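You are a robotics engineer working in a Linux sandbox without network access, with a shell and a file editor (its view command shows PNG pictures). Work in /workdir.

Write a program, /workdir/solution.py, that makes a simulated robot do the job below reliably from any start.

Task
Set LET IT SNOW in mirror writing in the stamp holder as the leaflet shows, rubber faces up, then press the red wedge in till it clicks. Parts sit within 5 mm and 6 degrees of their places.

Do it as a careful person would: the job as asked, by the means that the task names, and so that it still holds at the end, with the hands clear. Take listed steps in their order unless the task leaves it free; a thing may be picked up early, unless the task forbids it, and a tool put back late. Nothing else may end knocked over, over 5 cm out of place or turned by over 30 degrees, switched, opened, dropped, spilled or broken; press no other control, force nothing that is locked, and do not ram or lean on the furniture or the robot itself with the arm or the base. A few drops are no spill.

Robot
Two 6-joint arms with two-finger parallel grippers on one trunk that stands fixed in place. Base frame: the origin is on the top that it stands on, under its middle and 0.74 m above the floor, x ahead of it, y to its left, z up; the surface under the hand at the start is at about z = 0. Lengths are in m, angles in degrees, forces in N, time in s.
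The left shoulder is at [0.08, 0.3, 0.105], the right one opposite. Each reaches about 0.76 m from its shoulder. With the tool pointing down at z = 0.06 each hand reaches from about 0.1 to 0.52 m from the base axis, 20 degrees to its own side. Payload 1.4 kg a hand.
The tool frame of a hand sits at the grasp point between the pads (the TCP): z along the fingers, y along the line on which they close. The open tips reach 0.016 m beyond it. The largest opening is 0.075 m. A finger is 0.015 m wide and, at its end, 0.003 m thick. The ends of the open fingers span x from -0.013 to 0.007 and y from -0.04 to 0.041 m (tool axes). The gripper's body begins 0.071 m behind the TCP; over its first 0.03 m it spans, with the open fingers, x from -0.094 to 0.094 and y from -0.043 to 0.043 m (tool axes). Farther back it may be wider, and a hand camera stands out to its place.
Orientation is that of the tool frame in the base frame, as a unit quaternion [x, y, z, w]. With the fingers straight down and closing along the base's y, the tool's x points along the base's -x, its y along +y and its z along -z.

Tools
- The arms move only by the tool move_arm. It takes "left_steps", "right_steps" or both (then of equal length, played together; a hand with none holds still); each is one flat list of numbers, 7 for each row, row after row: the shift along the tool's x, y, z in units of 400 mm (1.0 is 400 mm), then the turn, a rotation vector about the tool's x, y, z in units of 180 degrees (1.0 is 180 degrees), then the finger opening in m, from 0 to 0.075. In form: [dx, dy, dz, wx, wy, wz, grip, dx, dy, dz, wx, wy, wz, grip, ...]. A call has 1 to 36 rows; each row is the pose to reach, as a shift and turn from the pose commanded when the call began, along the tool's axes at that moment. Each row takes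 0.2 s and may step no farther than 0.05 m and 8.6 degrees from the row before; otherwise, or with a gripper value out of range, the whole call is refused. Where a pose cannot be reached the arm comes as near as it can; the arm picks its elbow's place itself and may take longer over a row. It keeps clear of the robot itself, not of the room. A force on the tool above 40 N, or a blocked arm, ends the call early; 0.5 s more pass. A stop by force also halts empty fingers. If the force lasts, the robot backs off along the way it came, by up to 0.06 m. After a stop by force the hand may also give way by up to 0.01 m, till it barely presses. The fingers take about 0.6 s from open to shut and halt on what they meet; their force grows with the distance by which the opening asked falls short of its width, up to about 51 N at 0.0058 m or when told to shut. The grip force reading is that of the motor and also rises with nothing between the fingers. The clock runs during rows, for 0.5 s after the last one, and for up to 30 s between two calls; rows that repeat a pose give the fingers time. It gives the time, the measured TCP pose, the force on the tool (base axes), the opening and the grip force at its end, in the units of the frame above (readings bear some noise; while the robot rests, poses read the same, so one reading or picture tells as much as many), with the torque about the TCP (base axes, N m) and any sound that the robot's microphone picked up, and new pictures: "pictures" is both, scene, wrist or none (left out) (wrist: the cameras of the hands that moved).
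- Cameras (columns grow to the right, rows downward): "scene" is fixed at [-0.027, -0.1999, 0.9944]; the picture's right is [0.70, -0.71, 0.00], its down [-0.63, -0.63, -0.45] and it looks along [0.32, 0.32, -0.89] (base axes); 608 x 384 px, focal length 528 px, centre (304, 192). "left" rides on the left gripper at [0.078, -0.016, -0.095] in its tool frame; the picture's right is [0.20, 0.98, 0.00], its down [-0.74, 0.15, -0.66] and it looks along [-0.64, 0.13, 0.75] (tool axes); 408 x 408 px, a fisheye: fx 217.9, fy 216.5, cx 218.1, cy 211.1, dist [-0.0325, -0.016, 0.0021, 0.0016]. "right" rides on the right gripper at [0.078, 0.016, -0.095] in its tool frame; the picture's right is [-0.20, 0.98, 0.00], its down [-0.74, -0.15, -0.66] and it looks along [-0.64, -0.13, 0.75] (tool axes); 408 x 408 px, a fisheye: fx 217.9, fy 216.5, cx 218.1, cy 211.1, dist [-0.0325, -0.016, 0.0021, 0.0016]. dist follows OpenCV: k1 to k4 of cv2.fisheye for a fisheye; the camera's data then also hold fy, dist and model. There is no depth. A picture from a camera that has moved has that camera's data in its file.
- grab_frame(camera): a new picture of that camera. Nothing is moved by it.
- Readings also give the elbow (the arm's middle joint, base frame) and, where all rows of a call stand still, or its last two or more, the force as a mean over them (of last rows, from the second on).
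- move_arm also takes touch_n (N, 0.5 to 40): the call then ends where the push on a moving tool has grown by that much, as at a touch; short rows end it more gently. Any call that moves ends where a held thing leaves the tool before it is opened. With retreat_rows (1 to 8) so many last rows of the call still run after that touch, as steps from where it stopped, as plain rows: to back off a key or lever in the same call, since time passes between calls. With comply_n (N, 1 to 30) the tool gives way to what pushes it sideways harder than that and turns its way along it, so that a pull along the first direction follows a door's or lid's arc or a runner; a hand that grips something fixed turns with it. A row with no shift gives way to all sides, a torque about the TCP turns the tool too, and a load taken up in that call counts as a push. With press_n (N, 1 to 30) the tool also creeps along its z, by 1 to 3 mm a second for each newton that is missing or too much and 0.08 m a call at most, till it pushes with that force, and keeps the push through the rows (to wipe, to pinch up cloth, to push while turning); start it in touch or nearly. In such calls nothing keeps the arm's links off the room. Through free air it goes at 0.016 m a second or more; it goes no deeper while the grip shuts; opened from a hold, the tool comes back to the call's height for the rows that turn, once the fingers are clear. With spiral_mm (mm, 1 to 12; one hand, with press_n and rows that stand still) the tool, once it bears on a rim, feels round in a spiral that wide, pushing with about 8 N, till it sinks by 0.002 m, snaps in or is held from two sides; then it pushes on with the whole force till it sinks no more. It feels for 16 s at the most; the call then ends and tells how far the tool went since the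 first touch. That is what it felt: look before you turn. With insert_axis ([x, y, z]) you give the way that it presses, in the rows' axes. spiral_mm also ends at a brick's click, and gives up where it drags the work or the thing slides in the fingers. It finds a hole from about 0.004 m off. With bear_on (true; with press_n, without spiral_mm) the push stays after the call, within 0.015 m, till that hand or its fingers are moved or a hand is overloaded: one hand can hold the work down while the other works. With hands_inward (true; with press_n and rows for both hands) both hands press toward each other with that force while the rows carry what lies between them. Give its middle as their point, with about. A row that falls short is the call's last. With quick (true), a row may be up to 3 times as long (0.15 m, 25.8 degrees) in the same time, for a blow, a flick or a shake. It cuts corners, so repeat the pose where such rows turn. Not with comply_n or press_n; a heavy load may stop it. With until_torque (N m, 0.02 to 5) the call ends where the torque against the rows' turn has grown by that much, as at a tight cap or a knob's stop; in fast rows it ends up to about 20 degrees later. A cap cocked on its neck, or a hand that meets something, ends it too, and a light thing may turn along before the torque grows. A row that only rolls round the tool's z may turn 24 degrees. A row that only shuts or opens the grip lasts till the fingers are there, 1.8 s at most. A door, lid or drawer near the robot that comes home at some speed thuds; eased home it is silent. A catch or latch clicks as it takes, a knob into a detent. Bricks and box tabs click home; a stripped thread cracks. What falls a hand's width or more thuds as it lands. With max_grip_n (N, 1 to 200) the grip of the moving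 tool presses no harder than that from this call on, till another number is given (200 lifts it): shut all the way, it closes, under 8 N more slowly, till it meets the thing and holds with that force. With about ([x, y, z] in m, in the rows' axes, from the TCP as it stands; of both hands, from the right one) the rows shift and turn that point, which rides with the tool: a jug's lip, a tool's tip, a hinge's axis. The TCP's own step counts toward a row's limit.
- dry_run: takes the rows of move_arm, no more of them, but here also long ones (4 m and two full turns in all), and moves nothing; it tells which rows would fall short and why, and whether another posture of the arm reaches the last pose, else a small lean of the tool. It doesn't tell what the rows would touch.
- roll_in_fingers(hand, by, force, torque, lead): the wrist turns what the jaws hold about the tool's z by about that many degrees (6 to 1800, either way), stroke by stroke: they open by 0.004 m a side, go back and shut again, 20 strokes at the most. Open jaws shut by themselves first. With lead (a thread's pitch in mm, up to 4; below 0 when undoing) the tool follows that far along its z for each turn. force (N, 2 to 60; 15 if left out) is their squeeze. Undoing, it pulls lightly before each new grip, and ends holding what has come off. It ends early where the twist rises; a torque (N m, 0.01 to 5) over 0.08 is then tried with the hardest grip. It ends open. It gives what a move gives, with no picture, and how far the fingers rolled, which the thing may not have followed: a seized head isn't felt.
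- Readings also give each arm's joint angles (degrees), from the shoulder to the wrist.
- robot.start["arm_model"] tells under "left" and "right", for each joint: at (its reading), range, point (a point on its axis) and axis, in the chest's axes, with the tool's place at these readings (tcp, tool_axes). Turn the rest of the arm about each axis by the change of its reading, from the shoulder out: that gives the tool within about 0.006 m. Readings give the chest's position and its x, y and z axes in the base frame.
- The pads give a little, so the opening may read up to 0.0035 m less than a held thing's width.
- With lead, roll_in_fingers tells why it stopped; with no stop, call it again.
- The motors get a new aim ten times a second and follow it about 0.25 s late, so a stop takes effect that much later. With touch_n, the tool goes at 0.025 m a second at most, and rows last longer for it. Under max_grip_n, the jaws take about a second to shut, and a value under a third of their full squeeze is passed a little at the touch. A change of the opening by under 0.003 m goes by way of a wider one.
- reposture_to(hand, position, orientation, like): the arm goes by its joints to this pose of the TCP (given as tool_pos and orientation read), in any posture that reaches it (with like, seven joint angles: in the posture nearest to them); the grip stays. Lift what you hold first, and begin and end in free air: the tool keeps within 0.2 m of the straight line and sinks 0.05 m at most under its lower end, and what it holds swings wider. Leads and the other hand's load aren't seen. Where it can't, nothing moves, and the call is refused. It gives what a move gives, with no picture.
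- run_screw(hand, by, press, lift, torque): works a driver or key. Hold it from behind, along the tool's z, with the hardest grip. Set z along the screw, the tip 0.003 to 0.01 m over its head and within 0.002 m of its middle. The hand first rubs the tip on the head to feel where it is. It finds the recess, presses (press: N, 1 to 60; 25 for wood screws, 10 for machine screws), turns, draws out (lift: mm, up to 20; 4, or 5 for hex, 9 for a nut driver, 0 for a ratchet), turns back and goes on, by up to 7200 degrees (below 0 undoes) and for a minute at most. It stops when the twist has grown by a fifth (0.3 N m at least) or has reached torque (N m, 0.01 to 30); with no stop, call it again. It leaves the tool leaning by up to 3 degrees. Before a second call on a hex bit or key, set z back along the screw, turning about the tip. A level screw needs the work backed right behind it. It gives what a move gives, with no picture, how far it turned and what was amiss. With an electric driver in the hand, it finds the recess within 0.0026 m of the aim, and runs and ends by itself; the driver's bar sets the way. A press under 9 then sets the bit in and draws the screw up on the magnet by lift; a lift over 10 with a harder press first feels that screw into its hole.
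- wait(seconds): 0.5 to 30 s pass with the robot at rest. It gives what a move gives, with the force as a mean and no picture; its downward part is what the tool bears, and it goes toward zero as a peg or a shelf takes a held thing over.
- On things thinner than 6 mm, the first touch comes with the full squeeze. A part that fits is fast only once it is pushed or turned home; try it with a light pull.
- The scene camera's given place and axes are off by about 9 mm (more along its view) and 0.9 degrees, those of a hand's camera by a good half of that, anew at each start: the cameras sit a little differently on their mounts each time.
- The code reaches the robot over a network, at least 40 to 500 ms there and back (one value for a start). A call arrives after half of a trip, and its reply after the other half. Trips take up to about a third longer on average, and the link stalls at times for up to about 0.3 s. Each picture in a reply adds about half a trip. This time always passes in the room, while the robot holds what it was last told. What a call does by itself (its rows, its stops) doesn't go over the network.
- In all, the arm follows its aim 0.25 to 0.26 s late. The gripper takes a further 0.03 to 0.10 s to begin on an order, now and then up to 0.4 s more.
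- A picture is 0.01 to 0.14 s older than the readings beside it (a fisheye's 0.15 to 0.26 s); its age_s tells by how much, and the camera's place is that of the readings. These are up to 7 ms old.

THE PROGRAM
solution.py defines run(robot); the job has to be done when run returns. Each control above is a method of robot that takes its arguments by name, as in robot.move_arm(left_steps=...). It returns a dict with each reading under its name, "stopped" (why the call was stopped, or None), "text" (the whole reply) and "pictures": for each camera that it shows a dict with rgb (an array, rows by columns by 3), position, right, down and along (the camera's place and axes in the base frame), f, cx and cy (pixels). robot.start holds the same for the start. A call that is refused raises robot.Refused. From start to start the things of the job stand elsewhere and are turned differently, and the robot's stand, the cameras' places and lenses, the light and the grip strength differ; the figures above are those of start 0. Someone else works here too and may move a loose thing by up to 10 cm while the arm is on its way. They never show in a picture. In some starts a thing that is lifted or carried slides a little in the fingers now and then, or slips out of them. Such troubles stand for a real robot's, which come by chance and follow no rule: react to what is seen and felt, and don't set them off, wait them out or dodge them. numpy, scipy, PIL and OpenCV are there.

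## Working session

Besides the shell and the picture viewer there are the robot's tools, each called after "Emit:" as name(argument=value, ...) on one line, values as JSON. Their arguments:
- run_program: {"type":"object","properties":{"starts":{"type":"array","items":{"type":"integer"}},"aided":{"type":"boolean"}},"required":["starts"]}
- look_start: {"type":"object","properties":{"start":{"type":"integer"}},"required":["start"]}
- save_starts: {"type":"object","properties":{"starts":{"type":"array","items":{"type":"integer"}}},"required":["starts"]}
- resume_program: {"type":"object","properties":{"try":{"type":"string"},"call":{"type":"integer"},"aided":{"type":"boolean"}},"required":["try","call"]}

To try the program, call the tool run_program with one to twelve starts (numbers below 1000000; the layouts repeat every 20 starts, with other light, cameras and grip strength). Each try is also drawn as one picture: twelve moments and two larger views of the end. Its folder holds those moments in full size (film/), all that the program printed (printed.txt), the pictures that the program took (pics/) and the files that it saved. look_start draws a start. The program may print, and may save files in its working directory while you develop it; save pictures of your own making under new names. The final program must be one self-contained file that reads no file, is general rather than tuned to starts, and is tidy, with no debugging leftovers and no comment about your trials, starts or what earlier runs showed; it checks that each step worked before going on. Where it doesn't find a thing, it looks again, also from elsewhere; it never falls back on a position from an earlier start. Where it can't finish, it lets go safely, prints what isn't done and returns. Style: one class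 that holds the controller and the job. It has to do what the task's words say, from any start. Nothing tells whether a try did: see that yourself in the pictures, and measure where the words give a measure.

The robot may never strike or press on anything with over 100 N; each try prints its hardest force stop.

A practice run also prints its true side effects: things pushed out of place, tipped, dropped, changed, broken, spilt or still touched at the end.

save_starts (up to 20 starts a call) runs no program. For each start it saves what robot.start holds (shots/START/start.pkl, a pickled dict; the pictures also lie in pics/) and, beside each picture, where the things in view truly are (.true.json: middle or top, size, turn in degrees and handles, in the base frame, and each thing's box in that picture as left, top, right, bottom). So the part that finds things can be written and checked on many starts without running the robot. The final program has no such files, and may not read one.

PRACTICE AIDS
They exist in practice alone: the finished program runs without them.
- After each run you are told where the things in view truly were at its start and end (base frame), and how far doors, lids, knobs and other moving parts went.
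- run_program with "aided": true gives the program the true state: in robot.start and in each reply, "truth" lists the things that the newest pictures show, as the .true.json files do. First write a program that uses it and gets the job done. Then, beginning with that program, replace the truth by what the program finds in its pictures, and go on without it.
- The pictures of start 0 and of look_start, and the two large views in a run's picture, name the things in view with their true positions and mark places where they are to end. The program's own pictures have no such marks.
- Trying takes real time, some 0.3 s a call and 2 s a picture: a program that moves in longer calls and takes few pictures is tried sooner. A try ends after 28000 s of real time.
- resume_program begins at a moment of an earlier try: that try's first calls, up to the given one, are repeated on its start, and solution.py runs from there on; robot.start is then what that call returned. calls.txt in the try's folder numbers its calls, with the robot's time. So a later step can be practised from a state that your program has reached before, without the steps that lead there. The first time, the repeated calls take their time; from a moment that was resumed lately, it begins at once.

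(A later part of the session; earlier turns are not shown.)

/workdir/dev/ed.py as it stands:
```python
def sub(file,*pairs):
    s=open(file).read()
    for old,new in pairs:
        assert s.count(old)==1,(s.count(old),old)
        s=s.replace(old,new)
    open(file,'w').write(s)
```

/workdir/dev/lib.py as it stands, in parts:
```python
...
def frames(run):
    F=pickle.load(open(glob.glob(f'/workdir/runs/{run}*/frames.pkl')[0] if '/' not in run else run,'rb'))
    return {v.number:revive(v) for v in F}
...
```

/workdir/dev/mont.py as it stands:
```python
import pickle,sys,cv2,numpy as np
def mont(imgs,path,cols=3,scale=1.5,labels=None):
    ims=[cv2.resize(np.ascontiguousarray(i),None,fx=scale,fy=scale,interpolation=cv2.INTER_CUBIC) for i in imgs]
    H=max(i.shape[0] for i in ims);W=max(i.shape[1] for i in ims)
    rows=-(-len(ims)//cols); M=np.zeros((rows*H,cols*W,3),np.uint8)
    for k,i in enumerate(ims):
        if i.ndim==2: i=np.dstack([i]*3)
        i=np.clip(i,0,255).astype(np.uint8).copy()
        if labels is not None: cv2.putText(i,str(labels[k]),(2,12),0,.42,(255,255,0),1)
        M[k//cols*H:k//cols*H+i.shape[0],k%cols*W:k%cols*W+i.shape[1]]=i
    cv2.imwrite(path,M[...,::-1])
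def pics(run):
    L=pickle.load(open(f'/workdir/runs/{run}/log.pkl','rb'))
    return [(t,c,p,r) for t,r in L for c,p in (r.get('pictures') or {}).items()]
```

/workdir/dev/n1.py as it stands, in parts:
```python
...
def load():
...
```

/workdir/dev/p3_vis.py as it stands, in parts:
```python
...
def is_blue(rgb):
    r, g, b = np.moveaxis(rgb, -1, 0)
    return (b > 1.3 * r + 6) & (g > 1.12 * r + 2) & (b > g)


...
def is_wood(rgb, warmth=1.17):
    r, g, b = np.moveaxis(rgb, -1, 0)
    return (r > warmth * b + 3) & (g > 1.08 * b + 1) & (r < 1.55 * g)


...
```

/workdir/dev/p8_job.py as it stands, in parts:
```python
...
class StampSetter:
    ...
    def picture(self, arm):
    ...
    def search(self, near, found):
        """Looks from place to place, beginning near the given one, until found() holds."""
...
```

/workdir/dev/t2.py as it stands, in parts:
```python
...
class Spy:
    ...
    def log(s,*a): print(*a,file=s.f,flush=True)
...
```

View /workdir/v/a.png

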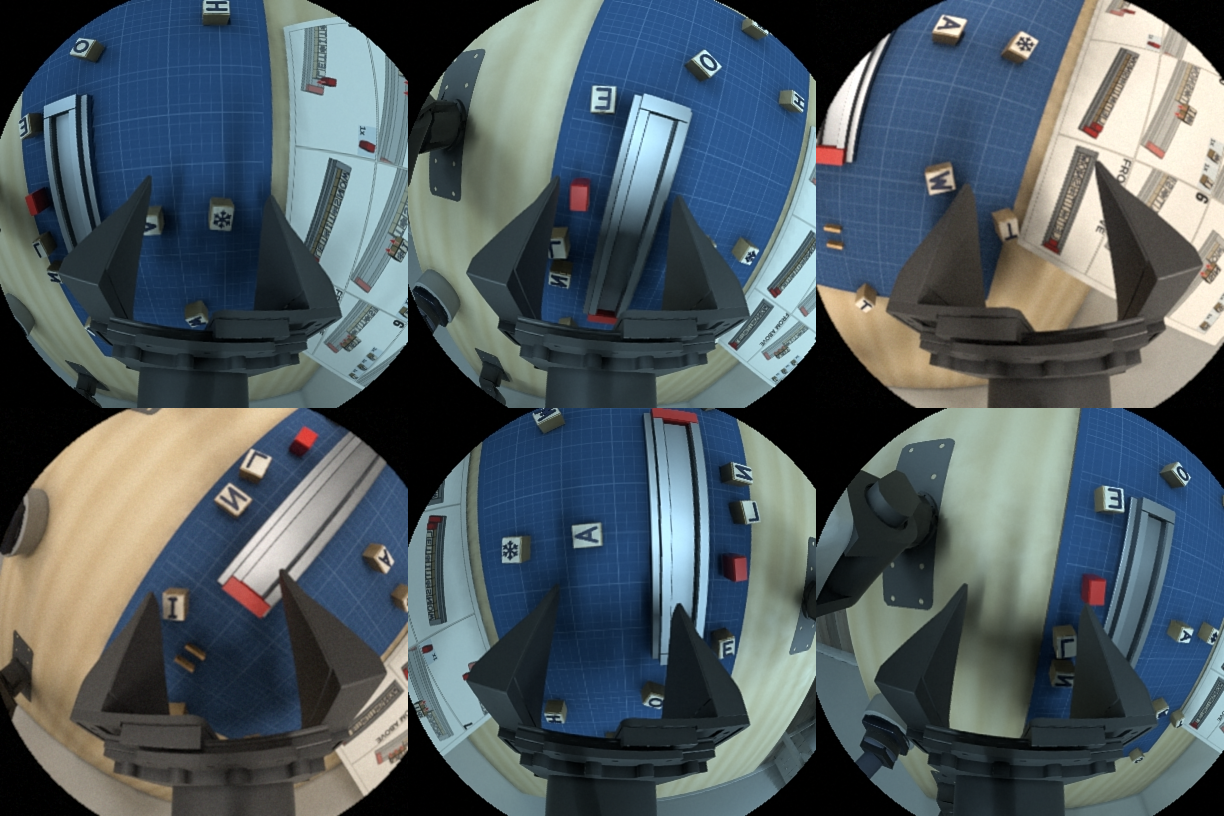

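View /workdir/v/b.png

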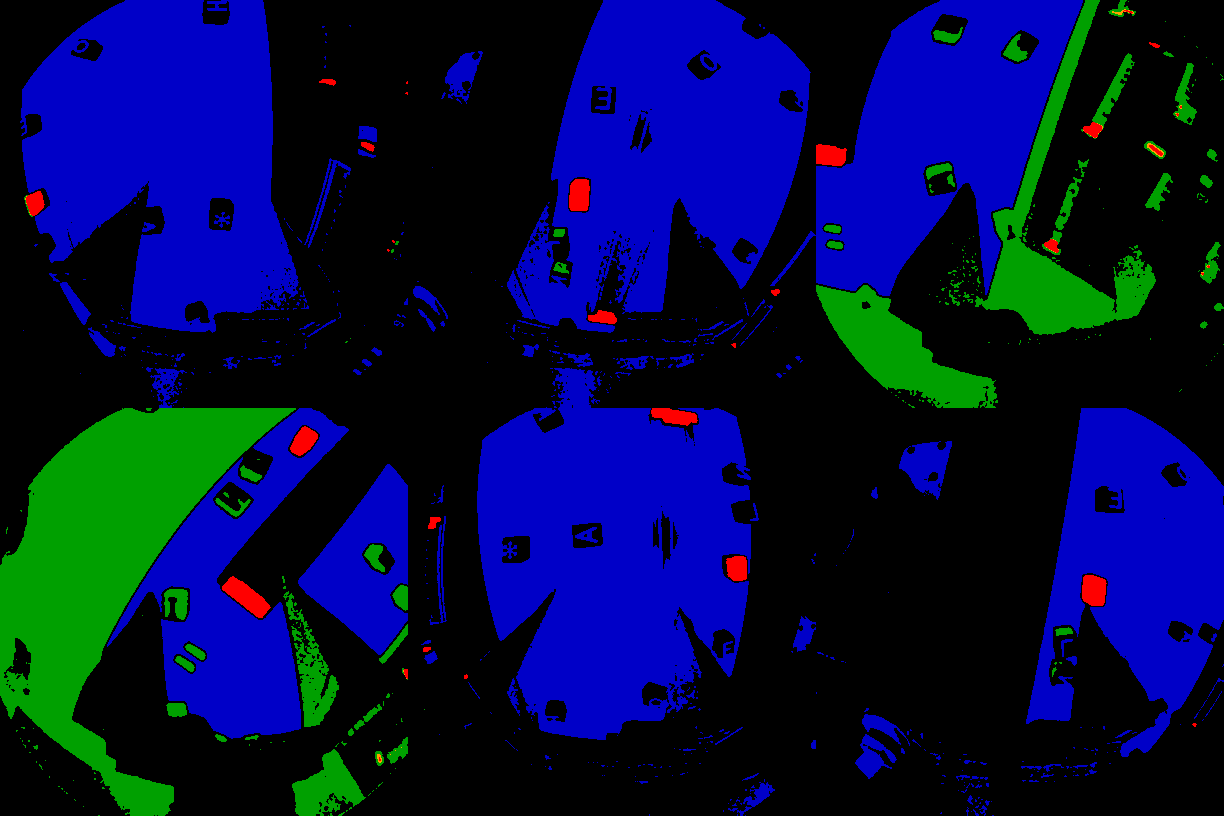

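```bash
cd /workdir/dev; cat > o2.py <<'E'
from lib import *
for run in sorted(glob.glob('/workdir/runs/054_start*')):
    F=pickle.load(open(run+'/frames.pkl','rb'))
    for side in ('left','right'):
        R=[]
        for v in [v for v in F if v.side==side][::4]:
            im=cv2.GaussianBlur(v.rgb.astype(np.float32),(0,0),1.5)[:300]
            bl=is_blue(im)&(im[...,2]>40)
            if bl.sum()<3000: continue
            c=im[bl]; lr=np.log((c[:,[2,1]]+1)/(c[:,:1]+1))
            R.append(np.r_[np.exp(np.median(lr,0)),np.median(c,0),np.exp(np.percentile(lr[:,0],[10,90]))])
        R=np.array(R)
        if len(R): print(run[-6:],side[0],len(R),np.median(R,0),'sd',R[:,:2].std(0), 'rng',R[:,0].min().round(2),R[:,0].max().round(2))
E
python o2.py; grep -n "make_view" p*.py; cat p6_arm.py
```

```text
t20169 l 14 [  2.3    1.49  66.45  99.27 153.79   2.15   2.38] sd [0.03 0.01] rng 2.26 2.34
t20169 r 5 [  2.24   1.51  65.81 100.77 149.64   2.07   2.33] sd [0.03 0.01] rng 2.16 2.26
t20274 l 39 [  3.11   1.94  34.81  67.61 106.53   1.75   3.31] sd [0.07 0.03] rng 2.93 3.31
t20274 r 6 [  1.98   1.42  56.75  81.37 113.84   1.87   2.04] sd [0. 0.] rng 1.98 1.99
t21001 l 11 [  2.05   1.42  53.89  76.92 112.47   1.92   2.13] sd [0.01 0.  ] rng 2.04 2.08
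t21001 r 11 [  2.28   1.52  62.46  95.11 140.76   2.09   2.36] sd [0.03 0.01] rng 2.26 2.34
t22000 l 10 [ 1.71  1.32 52.41 69.2  90.08  1.62  1.77] sd [0.01 0.  ] rng 1.7 1.72
t22000 r 7 [  1.83   1.36  55.25  74.79 101.37   1.73   1.9 ] sd [0.01 0.  ] rng 1.82 1.85
t22014 l 18 [  2.1    1.47  51.63  75.82 107.79   1.95   2.17] sd [0.02 0.01] rng 2.06 2.12
t22014 r 2 [  2.04   1.44  59.2   85.34 119.76   1.86   2.12] sd [0.03 0.02] rng 2.0 2.07
t23002 l 9 [ 1.87  1.4  47.85 67.45 90.49  1.76  1.93] sd [0.01 0.01] rng 1.85 1.88
t23002 r 12 [ 1.59  1.26 60.21 75.83 96.02  1.52  1.64] sd [0.01 0.  ] rng 1.58 1.61
t24003 l 16 [ 1.99  1.42 42.   59.84 84.12  1.87  2.07] sd [0.01 0.01] rng 1.97 2.01
t24003 r 7 [ 1.96  1.38 41.48 57.94 82.64  1.83  2.05] sd [0.02 0.01] rng 1.93 1.99
t24016 l 18 [ 1.81  1.35 52.3  70.9  95.7   1.72  1.88] sd [0.01 0.  ] rng 1.8 1.84
t24016 r 7 [  1.74   1.32  57.82  76.23 100.78   1.66   1.79] sd [0.01 0.01] rng 1.73 1.76
t24017 l 14 [  1.9    1.41  55.56  78.56 106.65   1.78   1.96] sd [0.01 0.  ] rng 1.89 1.92
t24017 r 3 [  1.81   1.35  70.26  95.36 128.36   1.7    1.86] sd [0.01 0.  ] rng 1.79 1.81
rt8242 l 8 [ 2.01  1.43 48.29 69.21 97.15  1.88  2.09] sd [0.01 0.01] rng 1.99 2.03
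rt8242 r 11 [  1.81   1.34  58.38  78.66 106.54   1.7    1.87] sd [0.01 0.01] rng 1.79 1.84
p3_vis.py:4:def make_view(picture):
p6_arm.py:26:    mount = inverse(tool_reading(start, side)) @ make_view(start["pictures"][side]).T
p8_job.py:188:        view = make_view(self.reply["pictures"][arm.side])
p8_job.py:743:            if (board := find_board(map(make_view, pictures.values()))) is not None:

# ---------------------------------------------------------------- arms

JOINTS = [0, 1, 3, 4, 5, 6]
STRETCHED = np.array([[0, 0, 90, 0, 90, 0.0]])
DOWN = np.diag([-1.0, 1.0, -1.0])
# What is calibrated: the arm's stand and the camera's mount (m, rad), and for each joint
# its zero, gain, sag and backlash (degrees). DRIFT is how far each may wander between pictures.
DOUBT = np.r_[[0.015, 0.015, 0.005], [0.02] * 3, [0.007] * 3, [0.012] * 3, [2.0] * 6, [0.7] * 6, [3.0] * 6, [0.06] * 6]
DRIFT = np.r_[[0.0002] * 3, [0.0] * 9, [0.04] * 6, [0.0] * 18]
BACKLASH = np.array([0.13, 0.05, 0.03, 0.1, 0.13, 0.16])
FRICTION = np.array([0.2, 0.0, 0.0, 0.0, 0.52, 0.55])


def tool_reading(reply, side):
    return pose(Rotation.from_quat(reply[side + "_orientation"]).as_matrix(), reply[side + "_tool_pos"])


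def make_arm(side, start):
    """One arm. Its readings are taken about its foot, and stand is the pose of that."""
    data = start["arm_model"][side]
    at, limits, points, axes = [np.array(data[key], float)[JOINTS] for key in ("at", "range", "point", "axis")]
    foot = (points[0] + start["chest position"]) * (1, 1, 0)
    origin = np.array(start["chest position"]) - foot
    tool = pose(Rotation.from_matrix(np.array(data["tool_axes"]).T).as_matrix(), data["tcp"] + origin)
    mount = inverse(tool_reading(start, side)) @ make_view(start["pictures"][side]).T
    arm = Record(side=side, at=at, limits=limits, points=points + origin, axes=unit(axes), tool=tool, foot=foot,
                 stand=pose(None, foot), mount=mount, hand=inverse(mount),
                 errors=np.r_[np.zeros(30), -BACKLASH], covariance=np.diag(DOUBT ** 2), play=np.zeros(6),
                 aim=shifted(tool_reading(start, side), -foot), trim=np.zeros(3), opening=0.075, held=None, lost=0)
    (arm.rest,), (points,), (axes,) = chain(arm, STRETCHED)
    arm.bends = np.vstack([points[1:4, ::2], (points[4, 0], points[5, 2])]) @ (1, 1j)
    arm.wrist = apply(inverse(arm.rest), np.array([points[4, 0], 0, points[5, 2]]))
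    arm.signs = np.sign([axes[0, 2], 1, 1, 1, axes[4, 2], axes[5, 0]])
    arm.q = solve(arm, arm.aim[None])[0]
    return arm


def chain(arm, q):
    """Tool poses, and points and axes of the joints, for rows of joint angles."""
    T, points, axes = np.eye(4), [], []
    for point, axis, angles in zip(arm.points, arm.axes, (q - arm.at).T):
        link = np.tile(np.eye(4), (len(q), 1, 1))
        link[:, :3, :3] = Rotation.from_rotvec(np.outer(angles, axis), degrees=True).as_matrix()
        link[:, :3, 3] = point - link[:, :3, :3] @ point
        T = T @ link
        points.append(T[:, :3, :3] @ point + T[:, :3, 3])
        axes.append(T[:, :3, :3] @ axis)
    return T @ arm.tool, np.stack(points, 1), np.stack(axes, 1)


def solve(arm, tools):
    """Joint angles for tool poses; the elbow comes out straight where they are too far away."""
    wrist = tools[:, :3, :3] @ arm.wrist + tools[:, :3, 3]
    swing = np.arctan2(wrist[:, 1], wrist[:, 0])
    M = Rotation.from_rotvec(-np.outer(swing, UP)).as_matrix() @ tools[:, :3, :3] @ arm.rest[:3, :3].T
    pitch = np.arctan2(M[:, 0, 0], M[:, 2, 0]) % (2 * np.pi) - np.pi / 2
    yaw, roll = np.arcsin(M[:, 1, 0].clip(-1, 1)), np.arctan2(-M[:, 1, 2], M[:, 1, 1])
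    upper, fore, link = np.diff(arm.bends)
    span = np.hypot(wrist[:, 0], wrist[:, 1]) + 1j * wrist[:, 2] - link * np.exp(-1j * pitch) - arm.bends[0]
    cosine = (abs(span) ** 2 - abs(upper) ** 2 - abs(fore) ** 2) / (2 * abs(upper * fore))
    elbow = np.arccos(cosine.clip(-1, 1)) + np.angle(fore / upper)
    shoulder = np.angle((upper + fore * np.exp(-1j * elbow)) / span)
    return STRETCHED + arm.signs * np.degrees(np.c_[swing, shoulder, elbow, pitch - shoulder - elbow, yaw, roll])


def joint_errors(arm, q, play, errors):
    tools, points, axes = chain(arm, q)
    weight = tools[:, :3, 3] - 0.11 * tools[:, :3, 2] - 0.03 * tools[:, :3, 0]
    load = (np.cross(UP, weight[:, None] - points) * axes).sum(2)
    zero, gain, sag, backlash = errors[12:].reshape(4, 6)
    return zero + gain * (q - arm.at) / 90 + sag * load + backlash * play


def camera_poses(arm, q, play, errors):
    """Where the hand's camera truly is at these joint readings."""
    tools = chain(arm, q + joint_errors(arm, q, play, errors))[0]
    return nudge(arm.stand, errors[:6]) @ tools @ nudge(arm.mount, errors[6:12])


def tool_pose(arm):
    """The tool as the robot reads it."""
    return chain(arm, arm.q[None])[0][0]


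def hand_pose(arm):
    return camera_poses(arm, arm.q[None], arm.play, arm.errors)[0] @ arm.hand


def joints_for(arm, hands, play=0.0):
    """The joint readings that truly bring the hand to these poses."""
    stand, hand = nudge(arm.stand, arm.errors[:6]), nudge(arm.mount, arm.errors[6:12]) @ arm.hand
    q = solve(arm, inverse(stand) @ hands @ inverse(hand))
    return q - joint_errors(arm, q - arm.errors[12:18], play, arm.errors)


def leeway(arm, hands):
    """Degrees that the joints have to spare at these hand poses."""
    q = joints_for(arm, hands)
    return np.minimum(q - arm.limits[:, 0] - (0, 0, 25, 0, 15, 0), arm.limits[:, 1] - q - (0, 0, 10, 0, 15, 0)).min(1)


def within_reach(arm, hand):
    """The pose, leaning outward as little as the arm needs, or None."""
    sideways = unit(np.cross(hand[:3, 3] - arm.stand[:3, 3], UP))
    leaning = np.tile(hand, (25, 1, 1))
    leans_by = Rotation.from_rotvec(np.outer(np.arange(25) * 1.5, sideways), degrees=True)
    leaning[:, :3, :3] = leans_by.as_matrix() @ hand[:3, :3]
    reached = leeway(arm, leaning) > 1
    return leaning[reached.argmax()] if reached.any() else None


def take_reading(arm, tool):
    q = solve(arm, shifted(tool, -arm.foot)[None])[0]
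    arm.play, arm.q = np.clip(arm.play + (q - arm.q) / BACKLASH / 1.5, -1, 1), q


def camera_estimate(arm):
    """The camera's expected pose, how that hangs on the errors, and its covariance."""
    steps = np.diag(DOUBT * 1e-3)
    expected, *varied = [camera_poses(arm, arm.q[None], arm.play, arm.errors + s)[0] for s in [0, *steps]]
    rows = np.array([offset(T, expected) for T in varied]).T / steps.diagonal()
    return expected, rows, rows @ arm.covariance @ rows.T + np.diag(np.r_[[0.0003] * 3, [0.002] * 3] ** 2)


def calibrate(arm, view):
    """Sets the view's true pose from the grid or else from the arm, and learns from the difference."""
    arm.covariance = arm.covariance + np.diag(DRIFT ** 2)
    view.T, rows, spread = camera_estimate(arm)
    found = locate_on_grid(view, np.sqrt(spread[0, 0] + spread[1, 1]) + 2 * MM)
    miss = offset(view.T if found is None else found, view.T)
    view.located = found is not None and (miss @ np.linalg.solve(spread, miss) < 250 or arm.lost >= 2)
    if view.located:
        if arm.lost >= 2:
            arm.covariance = arm.covariance + np.diag(DOUBT ** 2) / 10
            _, rows, spread = camera_estimate(arm)
        gain = arm.covariance @ rows.T @ np.linalg.inv(spread)
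        arm.errors, arm.covariance = arm.errors + gain @ miss, arm.covariance - gain @ spread @ gain.T
        view.T, arm.lost = found, 0
    elif found is not None:
        arm.lost += 1


def find_fingers(arm, views):
    """Sets the hand's pose in its camera's frame from the fingers in the pictures."""
    sights = [(Record(**{**vars(view), "T": arm.mount, "fingers": []}), hand_model(view.width)) for view in views]
    shifts = lattice(*[np.arange(-18, 18.1, 1.5) * MM] * 3).reshape(-1, 3)
    score = sum(edge_score(view, shape, pose(), shifts)[0] for view, shape in sights[:4])
    found = fit(sights, pose(None, shifts[score.argmax()]), freedom((5, 5, 5), (0.3, 0.3, 0.3)), reach=3)
    if found.edges > 0.25:
        arm.hand = inverse(arm.mount) @ found.T


def hand_outline(opening):
    """Points on the fingers, and on the body and camera of the hand."""
    inner = along([(6.6, 0, -11), (6, 0, 16), (-7, 0, 16), (-26, 0, -11)], 3)
    outer = along([(6.6, 7.4, -11), (6, 2.6, 16), (-7, 2.6, 16), (-26, 5, -11)], 3)
    root = np.vstack([along(line, 8) for line in ([(6.6, 7.4, -11), (7, 20, -42), (-66, 20, -45), (-26, 5, -11)],
                                                  [(7, 0, -11), (7, 0, -42), (-66, 0, -43), (-26, 0, -11)])])
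    finger = np.vstack([inner, outer, root]) + (0, opening / MM / 2, 0)
    body = lattice(np.linspace(-96, 8, 7), np.linspace(-45, 45, 7), (-53, -110, -170, -230)).reshape(-1, 3)
    camera = lattice((70, 85, 100), (-30, -10, 10, 30), (-91, -120)).reshape(-1, 3)
    return np.vstack([finger, finger * (1, -1, 1)]) * MM, np.vstack([body, camera]) * MM


def between(A, B, stride):
    """Evenly spaced poses that lead from A to B, each within a row's reach of the one before."""
    distance, angle = gap(B, A)
    n = int(max(distance / stride, angle / 8)) + 1
    return [nudge(A, offset(B, A) * (i + 1) / n) for i in range(n)]


def tremor(arm, tool):
    """Poses of a fine sideways tremor that dies away, after which the joints do not stick short of their aim."""
    swing = np.r_[np.linspace(3.0, 1.0, 10), 0] * (-1) ** np.arange(11)
    return list(chain(arm, solve(arm, tool[None]) + np.outer(swing, FRICTION))[0])
```

```bash
cd /workdir/dev; cat p8_job.py
```

```text
# ---------------------------------------------------------------- the job

SURVEY = [(0.27, -0.11), (0.27, 0.07), (0.09, 0.07), (0.09, -0.11)]
SEARCH = [(x, y) for x in (-0.33, -0.2, -0.07, 0.07, 0.2, 0.33) for y in (-0.19, -0.04, 0.11)]
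SIGHTS = turn("XY", [(0, -19), (25, -12), (-25, -12)]) @ UP
TRAVEL_HEIGHT = 0.066
PATIENCE = 160
GROUND = [(box(*extent), pose()) for extent in (
    [(-900, 900), (-900, 900), (-50, 0)], [(-310, 310), (-150, 150), (0, 9)], [(-900, 900), (380, 900), (0, 900)],
    [(-900, -680), (-900, 900), (0, 900)], [(680, 900), (-900, 900), (0, 900)])]


class StampSetter:
    def __init__(self, robot):
        self.robot = robot
        self.arms = [make_arm(side, robot.start) for side in ("left", "right")]
        self.fixtures, self.parts = [], []
        self.holder = self.active = None
        self.reply = robot.start
        self.pictures, self.last_seen = 0, np.zeros(3)
        self.failed, self.dismissed = [], []
        self.count = self.expected = self.attempts = 0
        self.checked = self.locked = False

    # -------- moving

    def command(self, arm, steps, **options):
        """Sends steps of the tool with the arm's opening. Tells whether they ran to their end."""
        rows = np.c_[steps[:, :3] / 0.4, steps[:, 3:] / np.pi, np.full(len(steps), arm.opening)]
        try:
            self.reply = self.robot.move_arm(**{arm.side + "_steps": rows.ravel().tolist()}, **options)
        except self.robot.Refused:
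            return False
        for each in self.arms:
            take_reading(each, tool_reading(self.reply, each.side))
        for sound in re.findall("snap|click|pop", str(self.reply.get("heard"))):
            self.locked = sound != "pop" and self.expected >= len(LINE)
        return not self.reply["stopped"] and "out of reach" not in self.reply["text"]

    def width(self, arm):
        return self.reply[arm.side + "_gripper_width"]

    def bears(self, arm, force=7):
        """Whether the hand, or what it holds, has come down on something."""
        return bool(self.reply["stopped"]) or self.reply[arm.side + "_contact_force"][2] > force

    def drive(self, arm, joints, stride=0.04, fine=False):
        """Takes the arm through rows of joint angles. Tells whether it went unstopped."""
        path = [arm.aim]
        for tool in chain(arm, joints)[0]:
            path += between(path[-1], tool, stride)
        path = path[1:] + (tremor(arm, path[-1]) if fine else [])
        while path:
            steps = np.array([offset(inverse(arm.aim) @ T, pose()) for T in path[:36]])
            jumps = np.linalg.norm(np.diff(steps[:, 3:], axis=0), axis=1) > np.radians(8.5)
            n = np.append(jumps, True).argmax() + 1
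            if not self.command(arm, steps[:n]):
                arm.aim = tool_pose(arm)
                return False
            arm.aim, path = path[n - 1], path[n:]
        arm.play = arm.play * (not fine)
        return True

    def hold(self, arm, opening, rows=2, **options):
        arm.opening = opening
        self.command(arm, np.zeros((rows, 6)), **options)

    def glide(self, arm, goal, stride=0.004, fine=False):
        """Moves the hand in a straight line; tells by how much the fingertips miss the goal."""
        self.drive(arm, joints_for(arm, shifted(goal, arm.trim)[None]), stride, fine)
        return apply(goal, TIP) - apply(hand_pose(arm), TIP)

    def settle(self, arm, goal, tolerance):
        """Comes down on a goal in free air until the lag of the joints on that way is made up.
        The tolerance is in mm, along and across the fingers' blades and in height."""
        axes = turn("z", heading(goal[:, 1]) - 90)
        for gain in (0.9, 0.6, 0.5, 0.5, 0.5, 0.5):
            self.glide(arm, shifted(goal, 0.012 * UP), 0.015, fine=True)
            miss = self.glide(arm, goal)
            size = np.abs(miss @ axes / tolerance).max() / MM
            if self.bears(arm, 7 if miss[2] < -1 * MM else 20):
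                return False
            if size < 1 or np.linalg.norm(arm.trim + miss) > 0.015:
                break
            arm.trim = arm.trim + gain * miss * (1, 1, 0.5)
        return size < 1.8

    def bodies(self, without=None):
        """Everything known in the room but one part."""
        return self.fixtures + bodies_of(p for p in [*self.parts, self.holder] if p is not without)

    def room(self, hand, opening, without=None, held=None):
        """How near the hand, and the part that it holds, come to anything at this pose."""
        bodies = self.bodies(without) + GROUND
        fingers, body = [clearance(apply(hand, points), bodies).min() for points in hand_outline(opening)]
        load = clearance(apply(hand @ held.grasp, MODELS[held.kind].points), bodies).min() if held else np.inf
        return min(fingers, body - 1 * MM, load)

    def above(self, arm, hand):
        """The hand pose straight above, at which the fingers and their load pass over everything."""
        points = hand_outline(arm.opening)[0]
        if arm.held:
            points = np.vstack([points, apply(arm.held.grasp, MODELS[arm.held.kind].points * 1.1)])
        return within_reach(arm, shifted(hand, max(TRAVEL_HEIGHT - apply(hand, points)[:, 2].min(), 0) * UP))

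    def rise(self, arm):
        """Lifts the hand straight up or, where the robot's own body bars that way, a little away from it."""
        away = unit(unit((hand_pose(arm) - arm.stand)[:3, 3] * (1, 1, 0)) + arm.stand[:3, 0])
        for slant in (0, 0.3):
            start = hand_pose(arm)
            top = self.above(arm, start)
            if top is None or gap(top, start)[0] < 5 * MM:
                return True
            heights = [(step - start)[2, 3] for step in between(start, top, 0.015)]
            path = [within_reach(arm, shifted(start, height * (UP + slant * away))) for height in heights]
            if self.drive(arm, joints_for(arm, pose(None, arm.trim) @ [T for T in path if T is not None])):
                return True
        return not self.reply["stopped"]

    def route(self, arm, goal):
        """Hand poses that lead to the goal with room to spare, or None."""
        start = hand_pose(arm)
        q = joints_for(arm, np.array([start, goal]))
        share = np.linspace(0, 1, int(max(gap(start, goal)[0] / 0.03, np.abs(q[1] - q[0]).max() / 6)) + 2)[1:]
        turns = (camera_poses(arm, q[0] + np.outer(share, q[1] - q[0]), 0.0, arm.errors) @ arm.hand)[:, :3, :3]
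        needed = min(8 * MM, *[self.room(T, arm.opening, held=arm.held) - 1 * MM for T in (start, goal)])
        a, b = [(T - arm.stand)[:2, 3] @ (1, 1j) for T in (start, goal)]
        for pull, lift in ((0, 0), (0, 0.025), (0.05, 0.025), (0.1, 0.05), (-0.05, 0.03), (-0.1, 0.06)):
            bump = np.sin(np.pi * share)
            spot = (abs(a) + share * (abs(b) - abs(a)) - pull * bump) * np.exp(1j * (np.angle(a) + share * np.angle(b / a)))
            places = np.c_[spot.real, spot.imag, start[2, 3] + share * (goal - start)[2, 3] + lift * bump]
            path = [within_reach(arm, pose(R, p + arm.stand[:3, 3])) for R, p in zip(turns[:-1], places)]
            if all(T is not None and self.room(T, arm.opening, held=arm.held) > needed for T in path):
                return path + [goal]
        return None

    def go(self, arm, goal):
        path = self.route(arm, goal)
        return path is not None and self.drive(arm, joints_for(arm, np.array(path)))

    def travel(self, arm, goal):
        """Takes the hand over the parts to the goal, with the other hand out of the way."""
        if self.active and self.active is not arm:
            self.park(self.active)
        self.active = arm
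        if goal is None or not self.rise(arm):
            return False
        arm.trim = 2 * MM * unit((goal - arm.stand)[:3, 3] * (1, 1, 0)) - 1 * MM * UP
        if gap(tool_pose(arm), arm.aim)[0] > 9 * MM:
            self.hold(arm, arm.opening, rows=5)
            arm.aim = tool_pose(arm)
        if self.go(arm, goal):
            return True
        parked, self.active = self.park(arm), arm
        return parked and self.go(arm, goal)

    def park(self, arm):
        """Draws the hand back, to its own side as far as the table's end allows."""
        aside = np.sign(arm.foot[1]) * np.clip(0.48 - abs(arm.stand[0, 3]), 0, 0.15)
        goal = arm.stand @ pose(turn("z", heading((0.17, aside))) @ DOWN, (0.17, aside, 0.15))
        self.active = None
        self.rise(arm)
        if self.go(arm, goal):
            return True
        ahead = within_reach(arm, shifted(hand_pose(arm), 0.06 * arm.stand[:3, 0] + 0.02 * UP))
        return ahead is not None and self.go(arm, ahead) and self.go(arm, goal)

    # -------- looking

    def viewpoint(self, arm, target, distance, direction):
        """A pose from which the camera looks at the target about along the direction, and how far off it is."""
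        angles = lattice(np.arange(-45, 31, 7.5), np.arange(-40, 41, 20), np.arange(-105, 106, 15), range(3)).reshape(-1, 4)
        hands = np.tile(np.eye(4), (len(angles), 1, 1))
        hands[:, :3, :3] = turn("z", heading(target - arm.stand[:3, 3])) @ turn("YXZ", angles[:, :3]) @ DOWN
        sights = np.einsum("nij,nj->ni", hands[:, :3, :3], SIGHTS[angles[:, 3].astype(int)])
        hands[:, :3, 3] = target - distance * sights - hands[:, :3, :3] @ inverse(arm.hand)[:3, 3]
        cost = np.degrees(np.arccos((sights @ direction).clip(-1, 1))) + 12 * (angles[:, 3] > 0)
        cost += 0.1 * np.abs(joints_for(arm, hands) - arm.q).max(1) + 0.1 * np.abs(angles[:, 1])
        usable = (leeway(arm, hands) > 5) & (hands[:, 2, 3] > TRAVEL_HEIGHT + (0.04 if arm.held else 0.016))
        for i in sorted(np.nonzero(usable)[0], key=cost.item)[:80]:
            if self.room(hands[i], arm.opening) > 15 * MM:
                return cost[i], hands[i]
        return np.inf, None

    def picture(self, arm):
        self.hold(arm, arm.opening, rows=3, pictures="wrist")
        view = make_view(self.reply["pictures"][arm.side])
        calibrate(arm, view)
        self.pictures += 1
        view.number, view.width = self.pictures, self.width(arm)
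        view.fingers = [(s, view.T @ arm.hand) for s in hand_model(view.width).solids]
        return view

    def look_at(self, target, distance=0.19, direction=-UP):
        """A picture of the target by the hand that is best placed for it, or None."""
        options = [(*self.viewpoint(arm, target, distance, direction), arm) for arm in self.arms]
        _, goal, arm = min(options, key=lambda option: option[0] + 8 * (option[2] is not self.active))
        arm.opening = arm.opening if arm.held else 0.075
        return self.observe(arm) if self.travel(arm, goal) else None

    def observe(self, arm):
        """Takes a picture and brings all that it shows up to date."""
        view = self.picture(arm)
        if arm.held:
            self.follow_load(arm, view)
        if self.holder:
            self.follow_holder(view)
        for part in list(self.parts):
            self.follow(part, view)
        if self.holder:
            self.extend_line(view)
        if len(self.parts) + bool(arm.held) <= len(STOCK) or any(part.kind is None for part in self.parts):
            self.add_letters(view)
        return view

    def follow_load(self, arm, view):
        """Checks how the part sits in the fingers, and notes it where it has slid or turned."""
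        part, hand = arm.held, view.T @ arm.hand
        found = find_load(view, part.kind, hand @ part.grasp, hand, self.bodies())
        part.sure = found is not None
        if part.sure:
            if np.dot(gap(found, hand @ part.grasp), (1 / (3 * MM), 1 / 10)) > 1:
                print("The", name_of(part), "has shifted in the fingers.")
            part.grasp = inverse(hand) @ found
        view.fingers += [(box((-12, 12), (-13, 13), (-16, 16)), hand @ part.grasp)]

    def follow_holder(self, view):
        """Keeps track of the holder and what is in it; it counts as lost where it is not seen in its place."""
        old, sights, others = self.holder.T, [(view, MODELS["holder"])], self.bodies(self.holder)
        local = apply(inverse(old), view.T[:3, 3])
        if np.hypot(max(abs(local[0]) - 0.1, 0), local[1]) > 0.14:
            return
        found = fit(sights, old, freedom((2, 3, 0.02), (0.02, 0.01, 1), old[:3, :3]), others)
        if found.count < 90:
            return
        if found.edges < 0.45 or old[2, 2] < 1:
            free = fit(sights, old, freedom((2, 3, 0.5), (0.7, 0.2, 1), old[:3, :3]), others)
            found = free if free.edges > found.edges + 0.04 else found
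        found.T = levelled(found.T)
        if found.edges < 0.3 or end_in_place([view], found.T, others) is False:
            self.parts = [part for part in self.parts if not in_channel(part.T, self.holder)]
            self.holder = None
            return
        for part in self.parts:
            if in_channel(part.T, self.holder):
                part.T = found.T @ inverse(old) @ part.T
        self.holder.T, self.holder.seen = found.T, view.number

    def confirms(self, part, found, view, others):
        if found.match:
            return found.match > 0.72 and (part.seated or merit(found) > 1.1)
        least = 0.15 if in_channel(found.T, self.holder) and part.kind == WEDGE else 0.3
        return found.edges > least and (colour_share([view], part.kind, found.T, others) or 0) > 0.75

    def follow(self, part, view):
        """Updates a part that the picture shows well, and forgets it if it has gone."""
        if np.linalg.norm(view.T[:3, 3] - part.T[:3, 3]) > 0.22:
            return
        others = in_the_way(self.bodies(part), [view], part.T[:3, 3], 0.03)
        shown = seen(view, apply(part.T, MODELS[part.kind].points), []).mean()
        face = part.kind in STROKES and face_in_sight(view, part.T, others).mean() > 0.8
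        if not face and (shown < 0.9 or part.kind in STROKES and part.T[2, 2] > 0.9):
            return
        if part.examined and leans(part, self.holder):
            found = fit_free([view], part.kind, part.T, others, 0.7, 1.5)
        else:
            found = fit_flat([view], part.kind, part.T, others, self.holder)
            if not (part.seated and self.confirms(part, found, view, others)):
                found = allow_lean([view], found, part.T, others, self.holder)
        if self.confirms(part, found, view, others):
            if face and not part.proofread and np.linalg.norm(view.T[:3, 3] - part.T[:3, 3]) < 0.18:
                part.proofread, found = True, proofread(view, found, others)
            part.T, part.seen = found.T, view.number
            if found.kind != part.kind:
                self.add(found)
        elif found.match < 0.55 and (face or found.count > 25):
            self.last_seen = part.T[:3, 3]
            self.forget(part)

    def extend_line(self, view):
        """Notes parts that the picture shows in the next places of the line."""
        while (slot := len(self.line())) < len(ORDER):
< truncated lines 284-490 >
...* (1, 0, 1))
        self.hold(arm, grasp.width - 0.01)
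        if not grasp.width - 5 * MM < self.width(arm) < grasp.width + 2 * MM:
            if self.width(arm) < grasp.width - 8 * MM and part.kind is None:
                self.forget(part)
                self.dismissed.append(part)
            part.examined = False
            self.hold(arm, grasp.width + 2 * move.slack)
            self.rise(arm)
            return False
        self.forget(part)
        arm.held, part.width, part.sure = part, grasp.width, False
        self.rise(arm)
        return self.holding(arm)

    def let_go(self, arm, slack):
        """Opens the fingers, draws back and looks at what was left."""
        part, arm.held = arm.held, None
        part.T = resting(part.kind, hand_pose(arm) @ part.grasp, self.holder)
        self.last_seen, part.examined = part.T[:3, 3], False
        self.hold(arm, part.width + 2 * slack)
        self.parts.append(part)
        self.rise(arm)
        self.observe(arm)

    def put_down(self, arm, goal, slack):
        """Sets the held part down on the board."""
        part = arm.held
        if not self.travel(arm, self.above(arm, goal @ inverse(part.grasp))) or not self.holding(arm):
            return False
        planned = goal @ inverse(part.grasp)
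        self.observe(arm)
        for hand in (goal @ inverse(part.grasp), planned):
            T = hand @ part.grasp
            hand = shifted(hand, (ground(T[:3, 3]) + np.abs(T[2, :3]) @ half_size(part.kind) - T[2, 3] + 0.5 * MM) * UP)
            spot_free = clearance(apply(T, MODELS[part.kind].points), self.bodies()).min() > 3 * MM
            if spot_free and leeway(arm, hand[None])[0] > 0 and self.room(hand, part.width + 2 * slack) > 0.5 * MM:
                self.settle(arm, shifted(hand, 0.008 * UP), (3, 3, 2))
                if self.glide(arm, hand)[2] < -6 * MM and not self.bears(arm):
                    return False
                if self.holding(arm):
                    self.let_go(arm, slack)
                return True
        return False

    def set_aside(self, arm):
        """Puts the held part down wherever there is room; as a last resort, lets go just above the board."""
        part = arm.held
        self.rise(arm)
        self.observe(arm)
        stops = np.array(self.stops(part, 6))
        costs = handling_costs([arm], [Record(T=inverse(part.grasp), cost=0)], stops)[0]
        costs += np.linalg.norm(stops[:, :3, 3] - hand_pose(arm)[:3, 3], axis=1) + (stops[:, 2, 2] < 0.9)
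        goals = (stops[i] for i in np.argsort(costs) if costs[i] < np.inf
                 and self.room(stops[i] @ inverse(part.grasp), part.width + 0.012) > 1 * MM)
        for goal in itertools.islice(goals, 3):
            if not self.holding(arm) or self.put_down(arm, goal, 6 * MM):
                return
        for T in sorted(stops[::72], key=lambda T: gap(T, hand_pose(arm))[0]):
            hand = pose(turn("z", heading((T - arm.stand)[:3, 3])) @ DOWN)
            hand = within_reach(arm, shifted(hand, T[:3, 3] - (hand @ part.grasp)[:3, 3]))
            if not self.holding(arm) or hand is not None and self.put_down(arm, hand @ part.grasp, 6 * MM):
                return

    def press(self, wedge):
        """Presses the wedge down with the closed fingertips until it clicks."""
        tilts = lattice(*[range(-30, 31, 10)] * 2).reshape(-1, 2)
        ways = [Record(T=pose(R, half_size(WEDGE)[2] * UP - R @ TIP), cost=0.1 * (yaw % 180 == 0))
                for yaw in (0, 90, 180, 270) for R in turn("z", yaw) @ DOWN @ turn("XY", tilts)]
        best = handling_costs(self.arms, ways, wedge.T[None]).argmin()
        arm, way = self.arms[best // len(ways)], ways[best % len(ways)]
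        if not self.travel(arm, self.above(arm, wedge.T @ way.T)):
            return
        self.observe(arm)
        if len(self.line()) < len(ORDER):
            return
        goal, up = self.line()[-1].T @ way.T, self.holder.T[:3, 2]
        self.hold(arm, 0.0)
        self.settle(arm, shifted(goal, 0.006 * up), (1.5, 1.5, 3))
        for depth in np.arange(0, 0.02, 0.003):
            self.glide(arm, shifted(goal, -depth * up))
            if self.locked and depth > 0 or self.bears(arm, 22):
                break
        self.glide(arm, shifted(goal, 0.012 * up), 0.008)
        self.rise(arm)

    def seat_of(self, arm, slot, margin=7 * MM):
        """Where the hand lowers the held part into the channel, a margin from the stamp before, and where it slides it to."""
        home = slot_pose(slot)
        before = self.occupant(slot - 1) if slot else None
        behind = (inverse(self.holder.T) @ before.T)[0, 3] - slot_pose(slot - 1)[0, 3] if before else 0.0
        if ORDER[slot] == WEDGE:
            entry, end = (behind - 2 * MM) / 2, 2.5 * MM
        else:
            entry, end = behind + margin, np.clip(0, behind - 9 * MM, behind) - 2 * MM
        return [self.holder.T @ shifted(home, (x, 0, 0.5 * MM)) @ inverse(arm.held.grasp) for x in (entry, end)]

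    def enter(self, arm, slot):
        """Lowers the held part into the channel. Gives the hand's pose at the slot, or None."""
        margin = 7 * MM
        for n in range(7):
            self.observe(arm)
            if self.holder is None or not arm.held.sure:
                return None
            up, (entry, end) = self.holder.T[:3, 2], self.seat_of(arm, slot, margin)
            reachable = leeway(arm, np.array([entry, end])).min() >= 0
            if not reachable or self.room(entry, arm.held.width + 0.01, held=arm.held) < -1 * MM:
                return None
            hover = shifted(entry, 0.019 * up)
            miss = (apply(hover, TIP) - apply(hand_pose(arm), TIP)) @ self.holder.T[:3, :3]
            if n and (np.abs(miss) < np.array([2.0, 1.1, 5]) * MM).all():
                arm.trim = arm.trim + self.holder.T[:3, :2] @ miss[:2] / 2
                if self.glide(arm, shifted(entry, 0.003 * up), 0.003) @ up > -5.5 * MM:
                    return end
            if not self.settle(arm, hover, (1.5, 0.8, 3)) and self.bears(arm):
                margin += 3 * MM
                self.rise(arm)
            if not self.holding(arm):
                return None
        return None

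    def insert(self, arm, slot):
        """Sets the held part in the channel and slides it up to the stamp before it, or the wedge up to the red stop."""
        if not self.travel(arm, self.above(arm, self.seat_of(arm, slot)[0])) or not self.holding(arm):
            return False
        if (end := self.enter(arm, slot)) is None:
            return False
        trim, up = arm.trim, self.holder.T[:3, 2]
        way = self.holder.T[:3, 0] * (1 if ORDER[slot] == WEDGE else -1)
        for _ in range(4):
            short = self.glide(arm, shifted(end, 0.003 * up), 0.002) @ way
            if short < 2 * MM:
                break
            arm.trim = arm.trim + min(short - 1 * MM, 3 * MM) * way
        if short > 6 * MM:
            arm.trim = trim
            return False
        self.glide(arm, shifted(end, -1 * MM * way), 0.002)
        if self.holding(arm):
            self.expected = slot + 1
            self.let_go(arm, 5 * MM)
        if self.locked and len(self.line()) == len(ORDER):
            self.press(self.line()[-1])  # It caught as it went in; this makes sure that it is home.
        return True

    # -------- the steps of the job

    def in_slot(self, part, slot):
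        """Whether the part sits well enough in the slot; the stamps after it push it home and square."""
        limits = [(7, 2.3, 2.5, 9)] * (len(LINE) - 1) + [(3.5, 2.3, 2.5, 6), (5, 3, 4.5, 10)]
        *shift, angle = limits[slot]
        place = self.holder.T @ slot_pose(slot)
        near = (np.abs(apply(inverse(place), part.T[:3, 3])) < np.array(shift) * MM).all()
        return near and any(gap(T, place)[1] < angle for T in twins(part))

    def occupant(self, slot):
        return next((part for part in self.parts if part.kind == ORDER[slot] and self.in_slot(part, slot)), None)

    def line(self):
        """The parts that are in their places, from the grey end on."""
        return list(itertools.takewhile(bool, map(self.occupant, range(len(ORDER))))) if self.holder else []

    def inspect_line(self):
        """Looks along the whole channel, and gives the pictures."""
        spots = apply(self.holder.T, np.array([(x, 0, 0.02) for x in (-0.085, 0.0, 0.085)])) if self.holder else []
        return [view for spot in spots if (view := self.look_at(spot, 0.15))]

    def look_again(self):
        """Measures the holder anew, after a search if it is lost, and then what is in it."""
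        if self.holder is None:
            self.search(self.last_seen, lambda: self.holder is not None)
        self.add_holder(self.inspect_line())
        self.inspect_line()

    def carry(self, part, slot):
        """Brings a part one move nearer to its slot, or with no slot, upright onto the board."""
        move = self.plan(part, slot)
        if move is None:
            return self.make_room(part)
        if not self.pick(part, move):
            self.failed.append(move.start @ move.grasp.T)
        elif not (self.put_down(move.arm, move.goal, move.slack) if move.slot is None else self.insert(move.arm, slot)):
            self.failed.append(move.goal @ move.grasp.T)

    def lock(self, wedge):
        """Presses the wedge in. If it will not click it is set anew, and after that taken to be upside down."""
        self.attempts += 1
        if self.attempts % 3:
            return self.press(wedge)
        wedge.examined, self.expected = True, len(LINE)
        if self.attempts % 2:
            return self.carry(wedge, len(LINE))
        wedge.T = wedge.T @ pose(turn("y", 180))

    def make_room(self, part):
        """Takes a closer look at a part that cannot be gripped, and then moves its neighbour away."""
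        if not part.examined:
            return self.examine(part)
        movable = [p for p in self.parts if p is not part and not p.seated and p.kind not in SPARES]
        near = [p for p in movable if gap(p.T, part.T)[0] < 0.07]
        last = [p for p in self.line()[-1:] if gap(p.T, part.T)[0] < 0.045]
        for other in sorted(near, key=lambda p: gap(p.T, part.T)[0]) + last:
            move = self.plan(other, None)
            if move and self.pick(other, move):
                return self.put_down(move.arm, move.goal, move.slack)
        part.examined = False

    def step(self):
        """Does the next thing that the job needs."""
        if self.holder is None:
            return self.look_again()
        for arm in self.arms:
            if arm.held:
                return self.set_aside(arm)
        line = self.line()
        slot = len(line)
        for part in self.parts:
            part.seated = any(part is p for p in line)
        doubtful, self.expected = slot < self.expected, slot
        if doubtful or slot >= len(LINE) and not self.checked:
            self.checked = slot >= len(LINE)
            return self.inspect_line()
        if slot == len(ORDER):
            return self.lock(line[-1])
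        known, self.count = self.count, len(self.parts)
        if self.count < known:
            self.search(self.last_seen, lambda: len(self.parts) >= known)
            self.count = len(self.parts)
            return
        place = self.holder.T @ slot_pose(slot)
        loose = sorted((p for p in self.parts if not p.seated), key=lambda p: gap(p.T, place)[0] + (p.T[2, 2] < 0.9))
        blocking = [p for p in loose if gap(p.T, place)[0] < 0.029
                    or beside_holder(p.T[:3, 3], self.holder) < 0 and (p.T[2, 2] < 0.9 or leans(p, self.holder))]
        wanted = [p for p in loose if p.kind == ORDER[slot]] + [p for p in loose if p.kind is None]
        if not wanted:
            kinds = None, ORDER[slot]
            return self.search(self.last_seen, lambda: any(p.kind in kinds and not p.seated for p in self.parts))
        part = next((p for p in blocking if p is not wanted[0]), wanted[0])
        if not part.examined and part.kind in (None, WEDGE):
            return self.examine(part)
        if not part.examined and blocking:
            part.examined = True
            return self.look_at(part.T[:3, 3], 0.14)
        return self.carry(part, slot if part is wanted[0] and part.kind else None)

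    def locate_board(self):
        """The board's pose, for which the hands draw back and look again if need be; or None."""
        pictures = dict(self.robot.start["pictures"])
        for n in range(4):
            for arm in self.arms if n else []:
                self.drive(arm, solve(arm, shifted(arm.aim, (-0.05, 0, 0.01))[None]))
                self.hold(arm, arm.opening, rows=3, pictures="both")
                pictures.update(self.reply["pictures"])
            if (board := find_board(map(make_view, pictures.values()))) is not None:
                return board
        return None

    def prepare(self, board):
        """Places the arms and what stands fixed in the frame of the board."""
        base = inverse(board)
        self.fixtures = [(MODELS["leaflet"].solids[0], pose(None, (0, BOARD_HALF[1] + 0.01, 0))),
                         (box((206, 234), (-73, -47), (9, 19)), pose()),
                         (box((-55, 55), (-55, 55), (0, 45)), base), (box((-35, 35), (-35, 35), (0, 500)), base)]
        for arm in self.arms:
            arm.stand = base @ arm.stand
            self.fixtures += [(box((-45, 45), (-45, 45), (0, 130)), arm.stand),
                              (box((-40, 40), (-104, 104), (0, 8)), arm.stand)]

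    def work(self):
        """Goes step by step until the wedge has clicked, or until many steps have brought no progress."""
        if (board := self.locate_board()) is None:
            return
        self.prepare(board)
        self.survey()
        longest = effort = 0
        while not self.locked and effort < PATIENCE:
            before = self.pictures
            self.step()
            effort = 0 if len(self.line()) > longest else effort + 1 + self.pictures - before
            longest = max(longest, len(self.line()))

    def finish(self):
        """Empties the hands, checks the result, and draws both arms back."""
        if not self.fixtures:
            return print("Not done. The board with the stamps was not found.")
        for arm in self.arms:
            if arm.held:
                self.set_aside(arm)
        self.inspect_line()
        for _ in range(2):
            if self.locked and len(self.line()) < len(ORDER):
                self.look_again()
        for arm in self.arms:
            self.park(arm)
        missing = [kind for slot, kind in enumerate(ORDER) if not (self.holder and self.occupant(slot))]
        if missing or not self.locked:
            print("Not done. Not seen in place:", ", ".join(missing) or "nothing", "- wedge locked:", self.locked)
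        else:
            print("Done: the line is set and the wedge has clicked.")
```

```bash
cd /workdir/dev; cp p3_vis.py p3_054.bak; cat > e.py <<'E'
from ed import sub
sub('p3_vis.py',
('''def make_view(picture):
    """A picture with its camera, prepared for edge search."""
    image = cv2.GaussianBlur(picture["rgb"].astype(np.float32), (0, 0), 0.7)
''','''BOARD_COLOUR = np.array([1.0, 1.43, 2.03])


def balanced(image):
    """The image with the camera's colour cast taken out, going by the board, which is the bluest large thing in it."""
    colours = image[is_blue(image) & (image[..., 2] > 50)] + 1
    if len(colours) < 2000:
        return image
    blueness = np.log(colours[:, 2] / colours[:, 0])
    board = colours[np.abs(blueness - np.percentile(blueness, 75, method="nearest")) < 0.15]
    gain = BOARD_COLOUR / np.median(board / board[:, :1], 0)
    return np.minimum(image * gain / gain.min(), 255).astype(np.float32)


def make_view(picture):
    """A picture with its camera, prepared for edge search."""
    image = balanced(cv2.GaussianBlur(picture["rgb"].astype(np.float32), (0, 0), 0.7))
'''))
E
PYTHONPATH=. python e.py; cat n1.py | head -20; cat > o3.py <<'E'
from n1 import *
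S,boards=load(); R=[]
for n in sorted(S):
    for side in ('left','right','scene'):
        raw=cv2.GaussianBlur(S[n]['pictures'][side]['rgb'].astype(np.float32),(0,0),.7); im=balanced(raw)
        w=is_wood(im)
        if side!='scene': w[300:]=0
        if w.sum()<500: print(n,side,'no wood',w.sum()); continue
        a,b=[np.median(x[w]/x[w][:,:1],0)[1:] for x in (raw,im)]
        g=np.median((im/np.maximum(raw,1))[is_blue(im)],0)
        R.append((n,side=='scene',*a,*b,*g,is_blue(im).sum()))
R=np.array(R)
for sc in (0,1):
    r=R[R[:,1]==sc][:,2:]
    print('raw g/r b/r | bal g/r b/r | gains'); print(np.percentile(r,[0,2,16,50,84,98,100],axis=0))
E
python o3.py
```

```text
from lib import *
import json
def load():
    S={}; boards={10:pose(turn("z",-90),(0.27,0.02,0))}
    for d in sorted(glob.glob('/workdir/shots/[0-9]*')):
        n=int(d.split('/')[-1])
        if not os.path.exists(d+'/start.pkl'): continue
        S[n]=pickle.load(open(d+'/start.pkl','rb'))
        for f in glob.glob(d+'/pics/*.true.json'):
            j=json.load(open(f)); j=j if isinstance(j,list) else j.get('things',j)
            for t in j:
                if 'board' in t['name']: boards[n%20]=pose(turn('z',t['yaw']),(*t['centre'][:2],0))
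    return S,boards
def err(T,B): 
    if T is None: return None
    e=inverse(B)@T; return np.r_[e[:2,3]*1e3,heading(e[:,0])]
if __name__=='__main__':
    S,boards=load(); rows=[]
    for n,s in S.items():
        sc=s['pictures']['scene']; B=boards[n%20]; d=B[:3,3]-sc['position']; el=np.degrees(np.arcsin(-d[2]/np.linalg.norm(d)))
raw g/r b/r | bal g/r b/r | gains
[[    0.78     0.54     0.84     0.64     1.       1.       1.    1740.  ]
 [    0.81     0.59     0.85     0.65     1.       1.       1.    2328.9 ]
 [    0.84     0.63     0.86     0.67     1.       1.       1.   11387.12]
 [    0.87     0.67     0.87     0.68     1.       1.02     1.02 29534.5 ]
 [    0.9      0.72     0.88     0.69     1.07     1.06     1.09 50962.36]
 [    0.94     0.8      0.91     0.74     1.17     1.1      1.17 53895.9 ]
 [    1.16     1.12     0.96     0.77     1.55     1.14     1.28 55202.  ]]
raw g/r b/r | bal g/r b/r | gains
[[    0.81     0.6      0.85     0.66     1.       1.       1.    3061.  ]
 [    0.82     0.61     0.85     0.68     1.       1.       1.    8388.4 ]
 [    0.85     0.65     0.86     0.69     1.       1.       1.   18346.2 ]
 [    0.87     0.69     0.87     0.7      1.       1.02     1.02 28189.  ]
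 [    0.9      0.74     0.89     0.72     1.06     1.06     1.09 33892.8 ]
 [    0.94     0.81     0.91     0.74     1.16     1.09     1.15 37624.2 ]
 [    0.96     0.83     0.92     0.78     1.19     1.1      1.18 38653.  ]]
```

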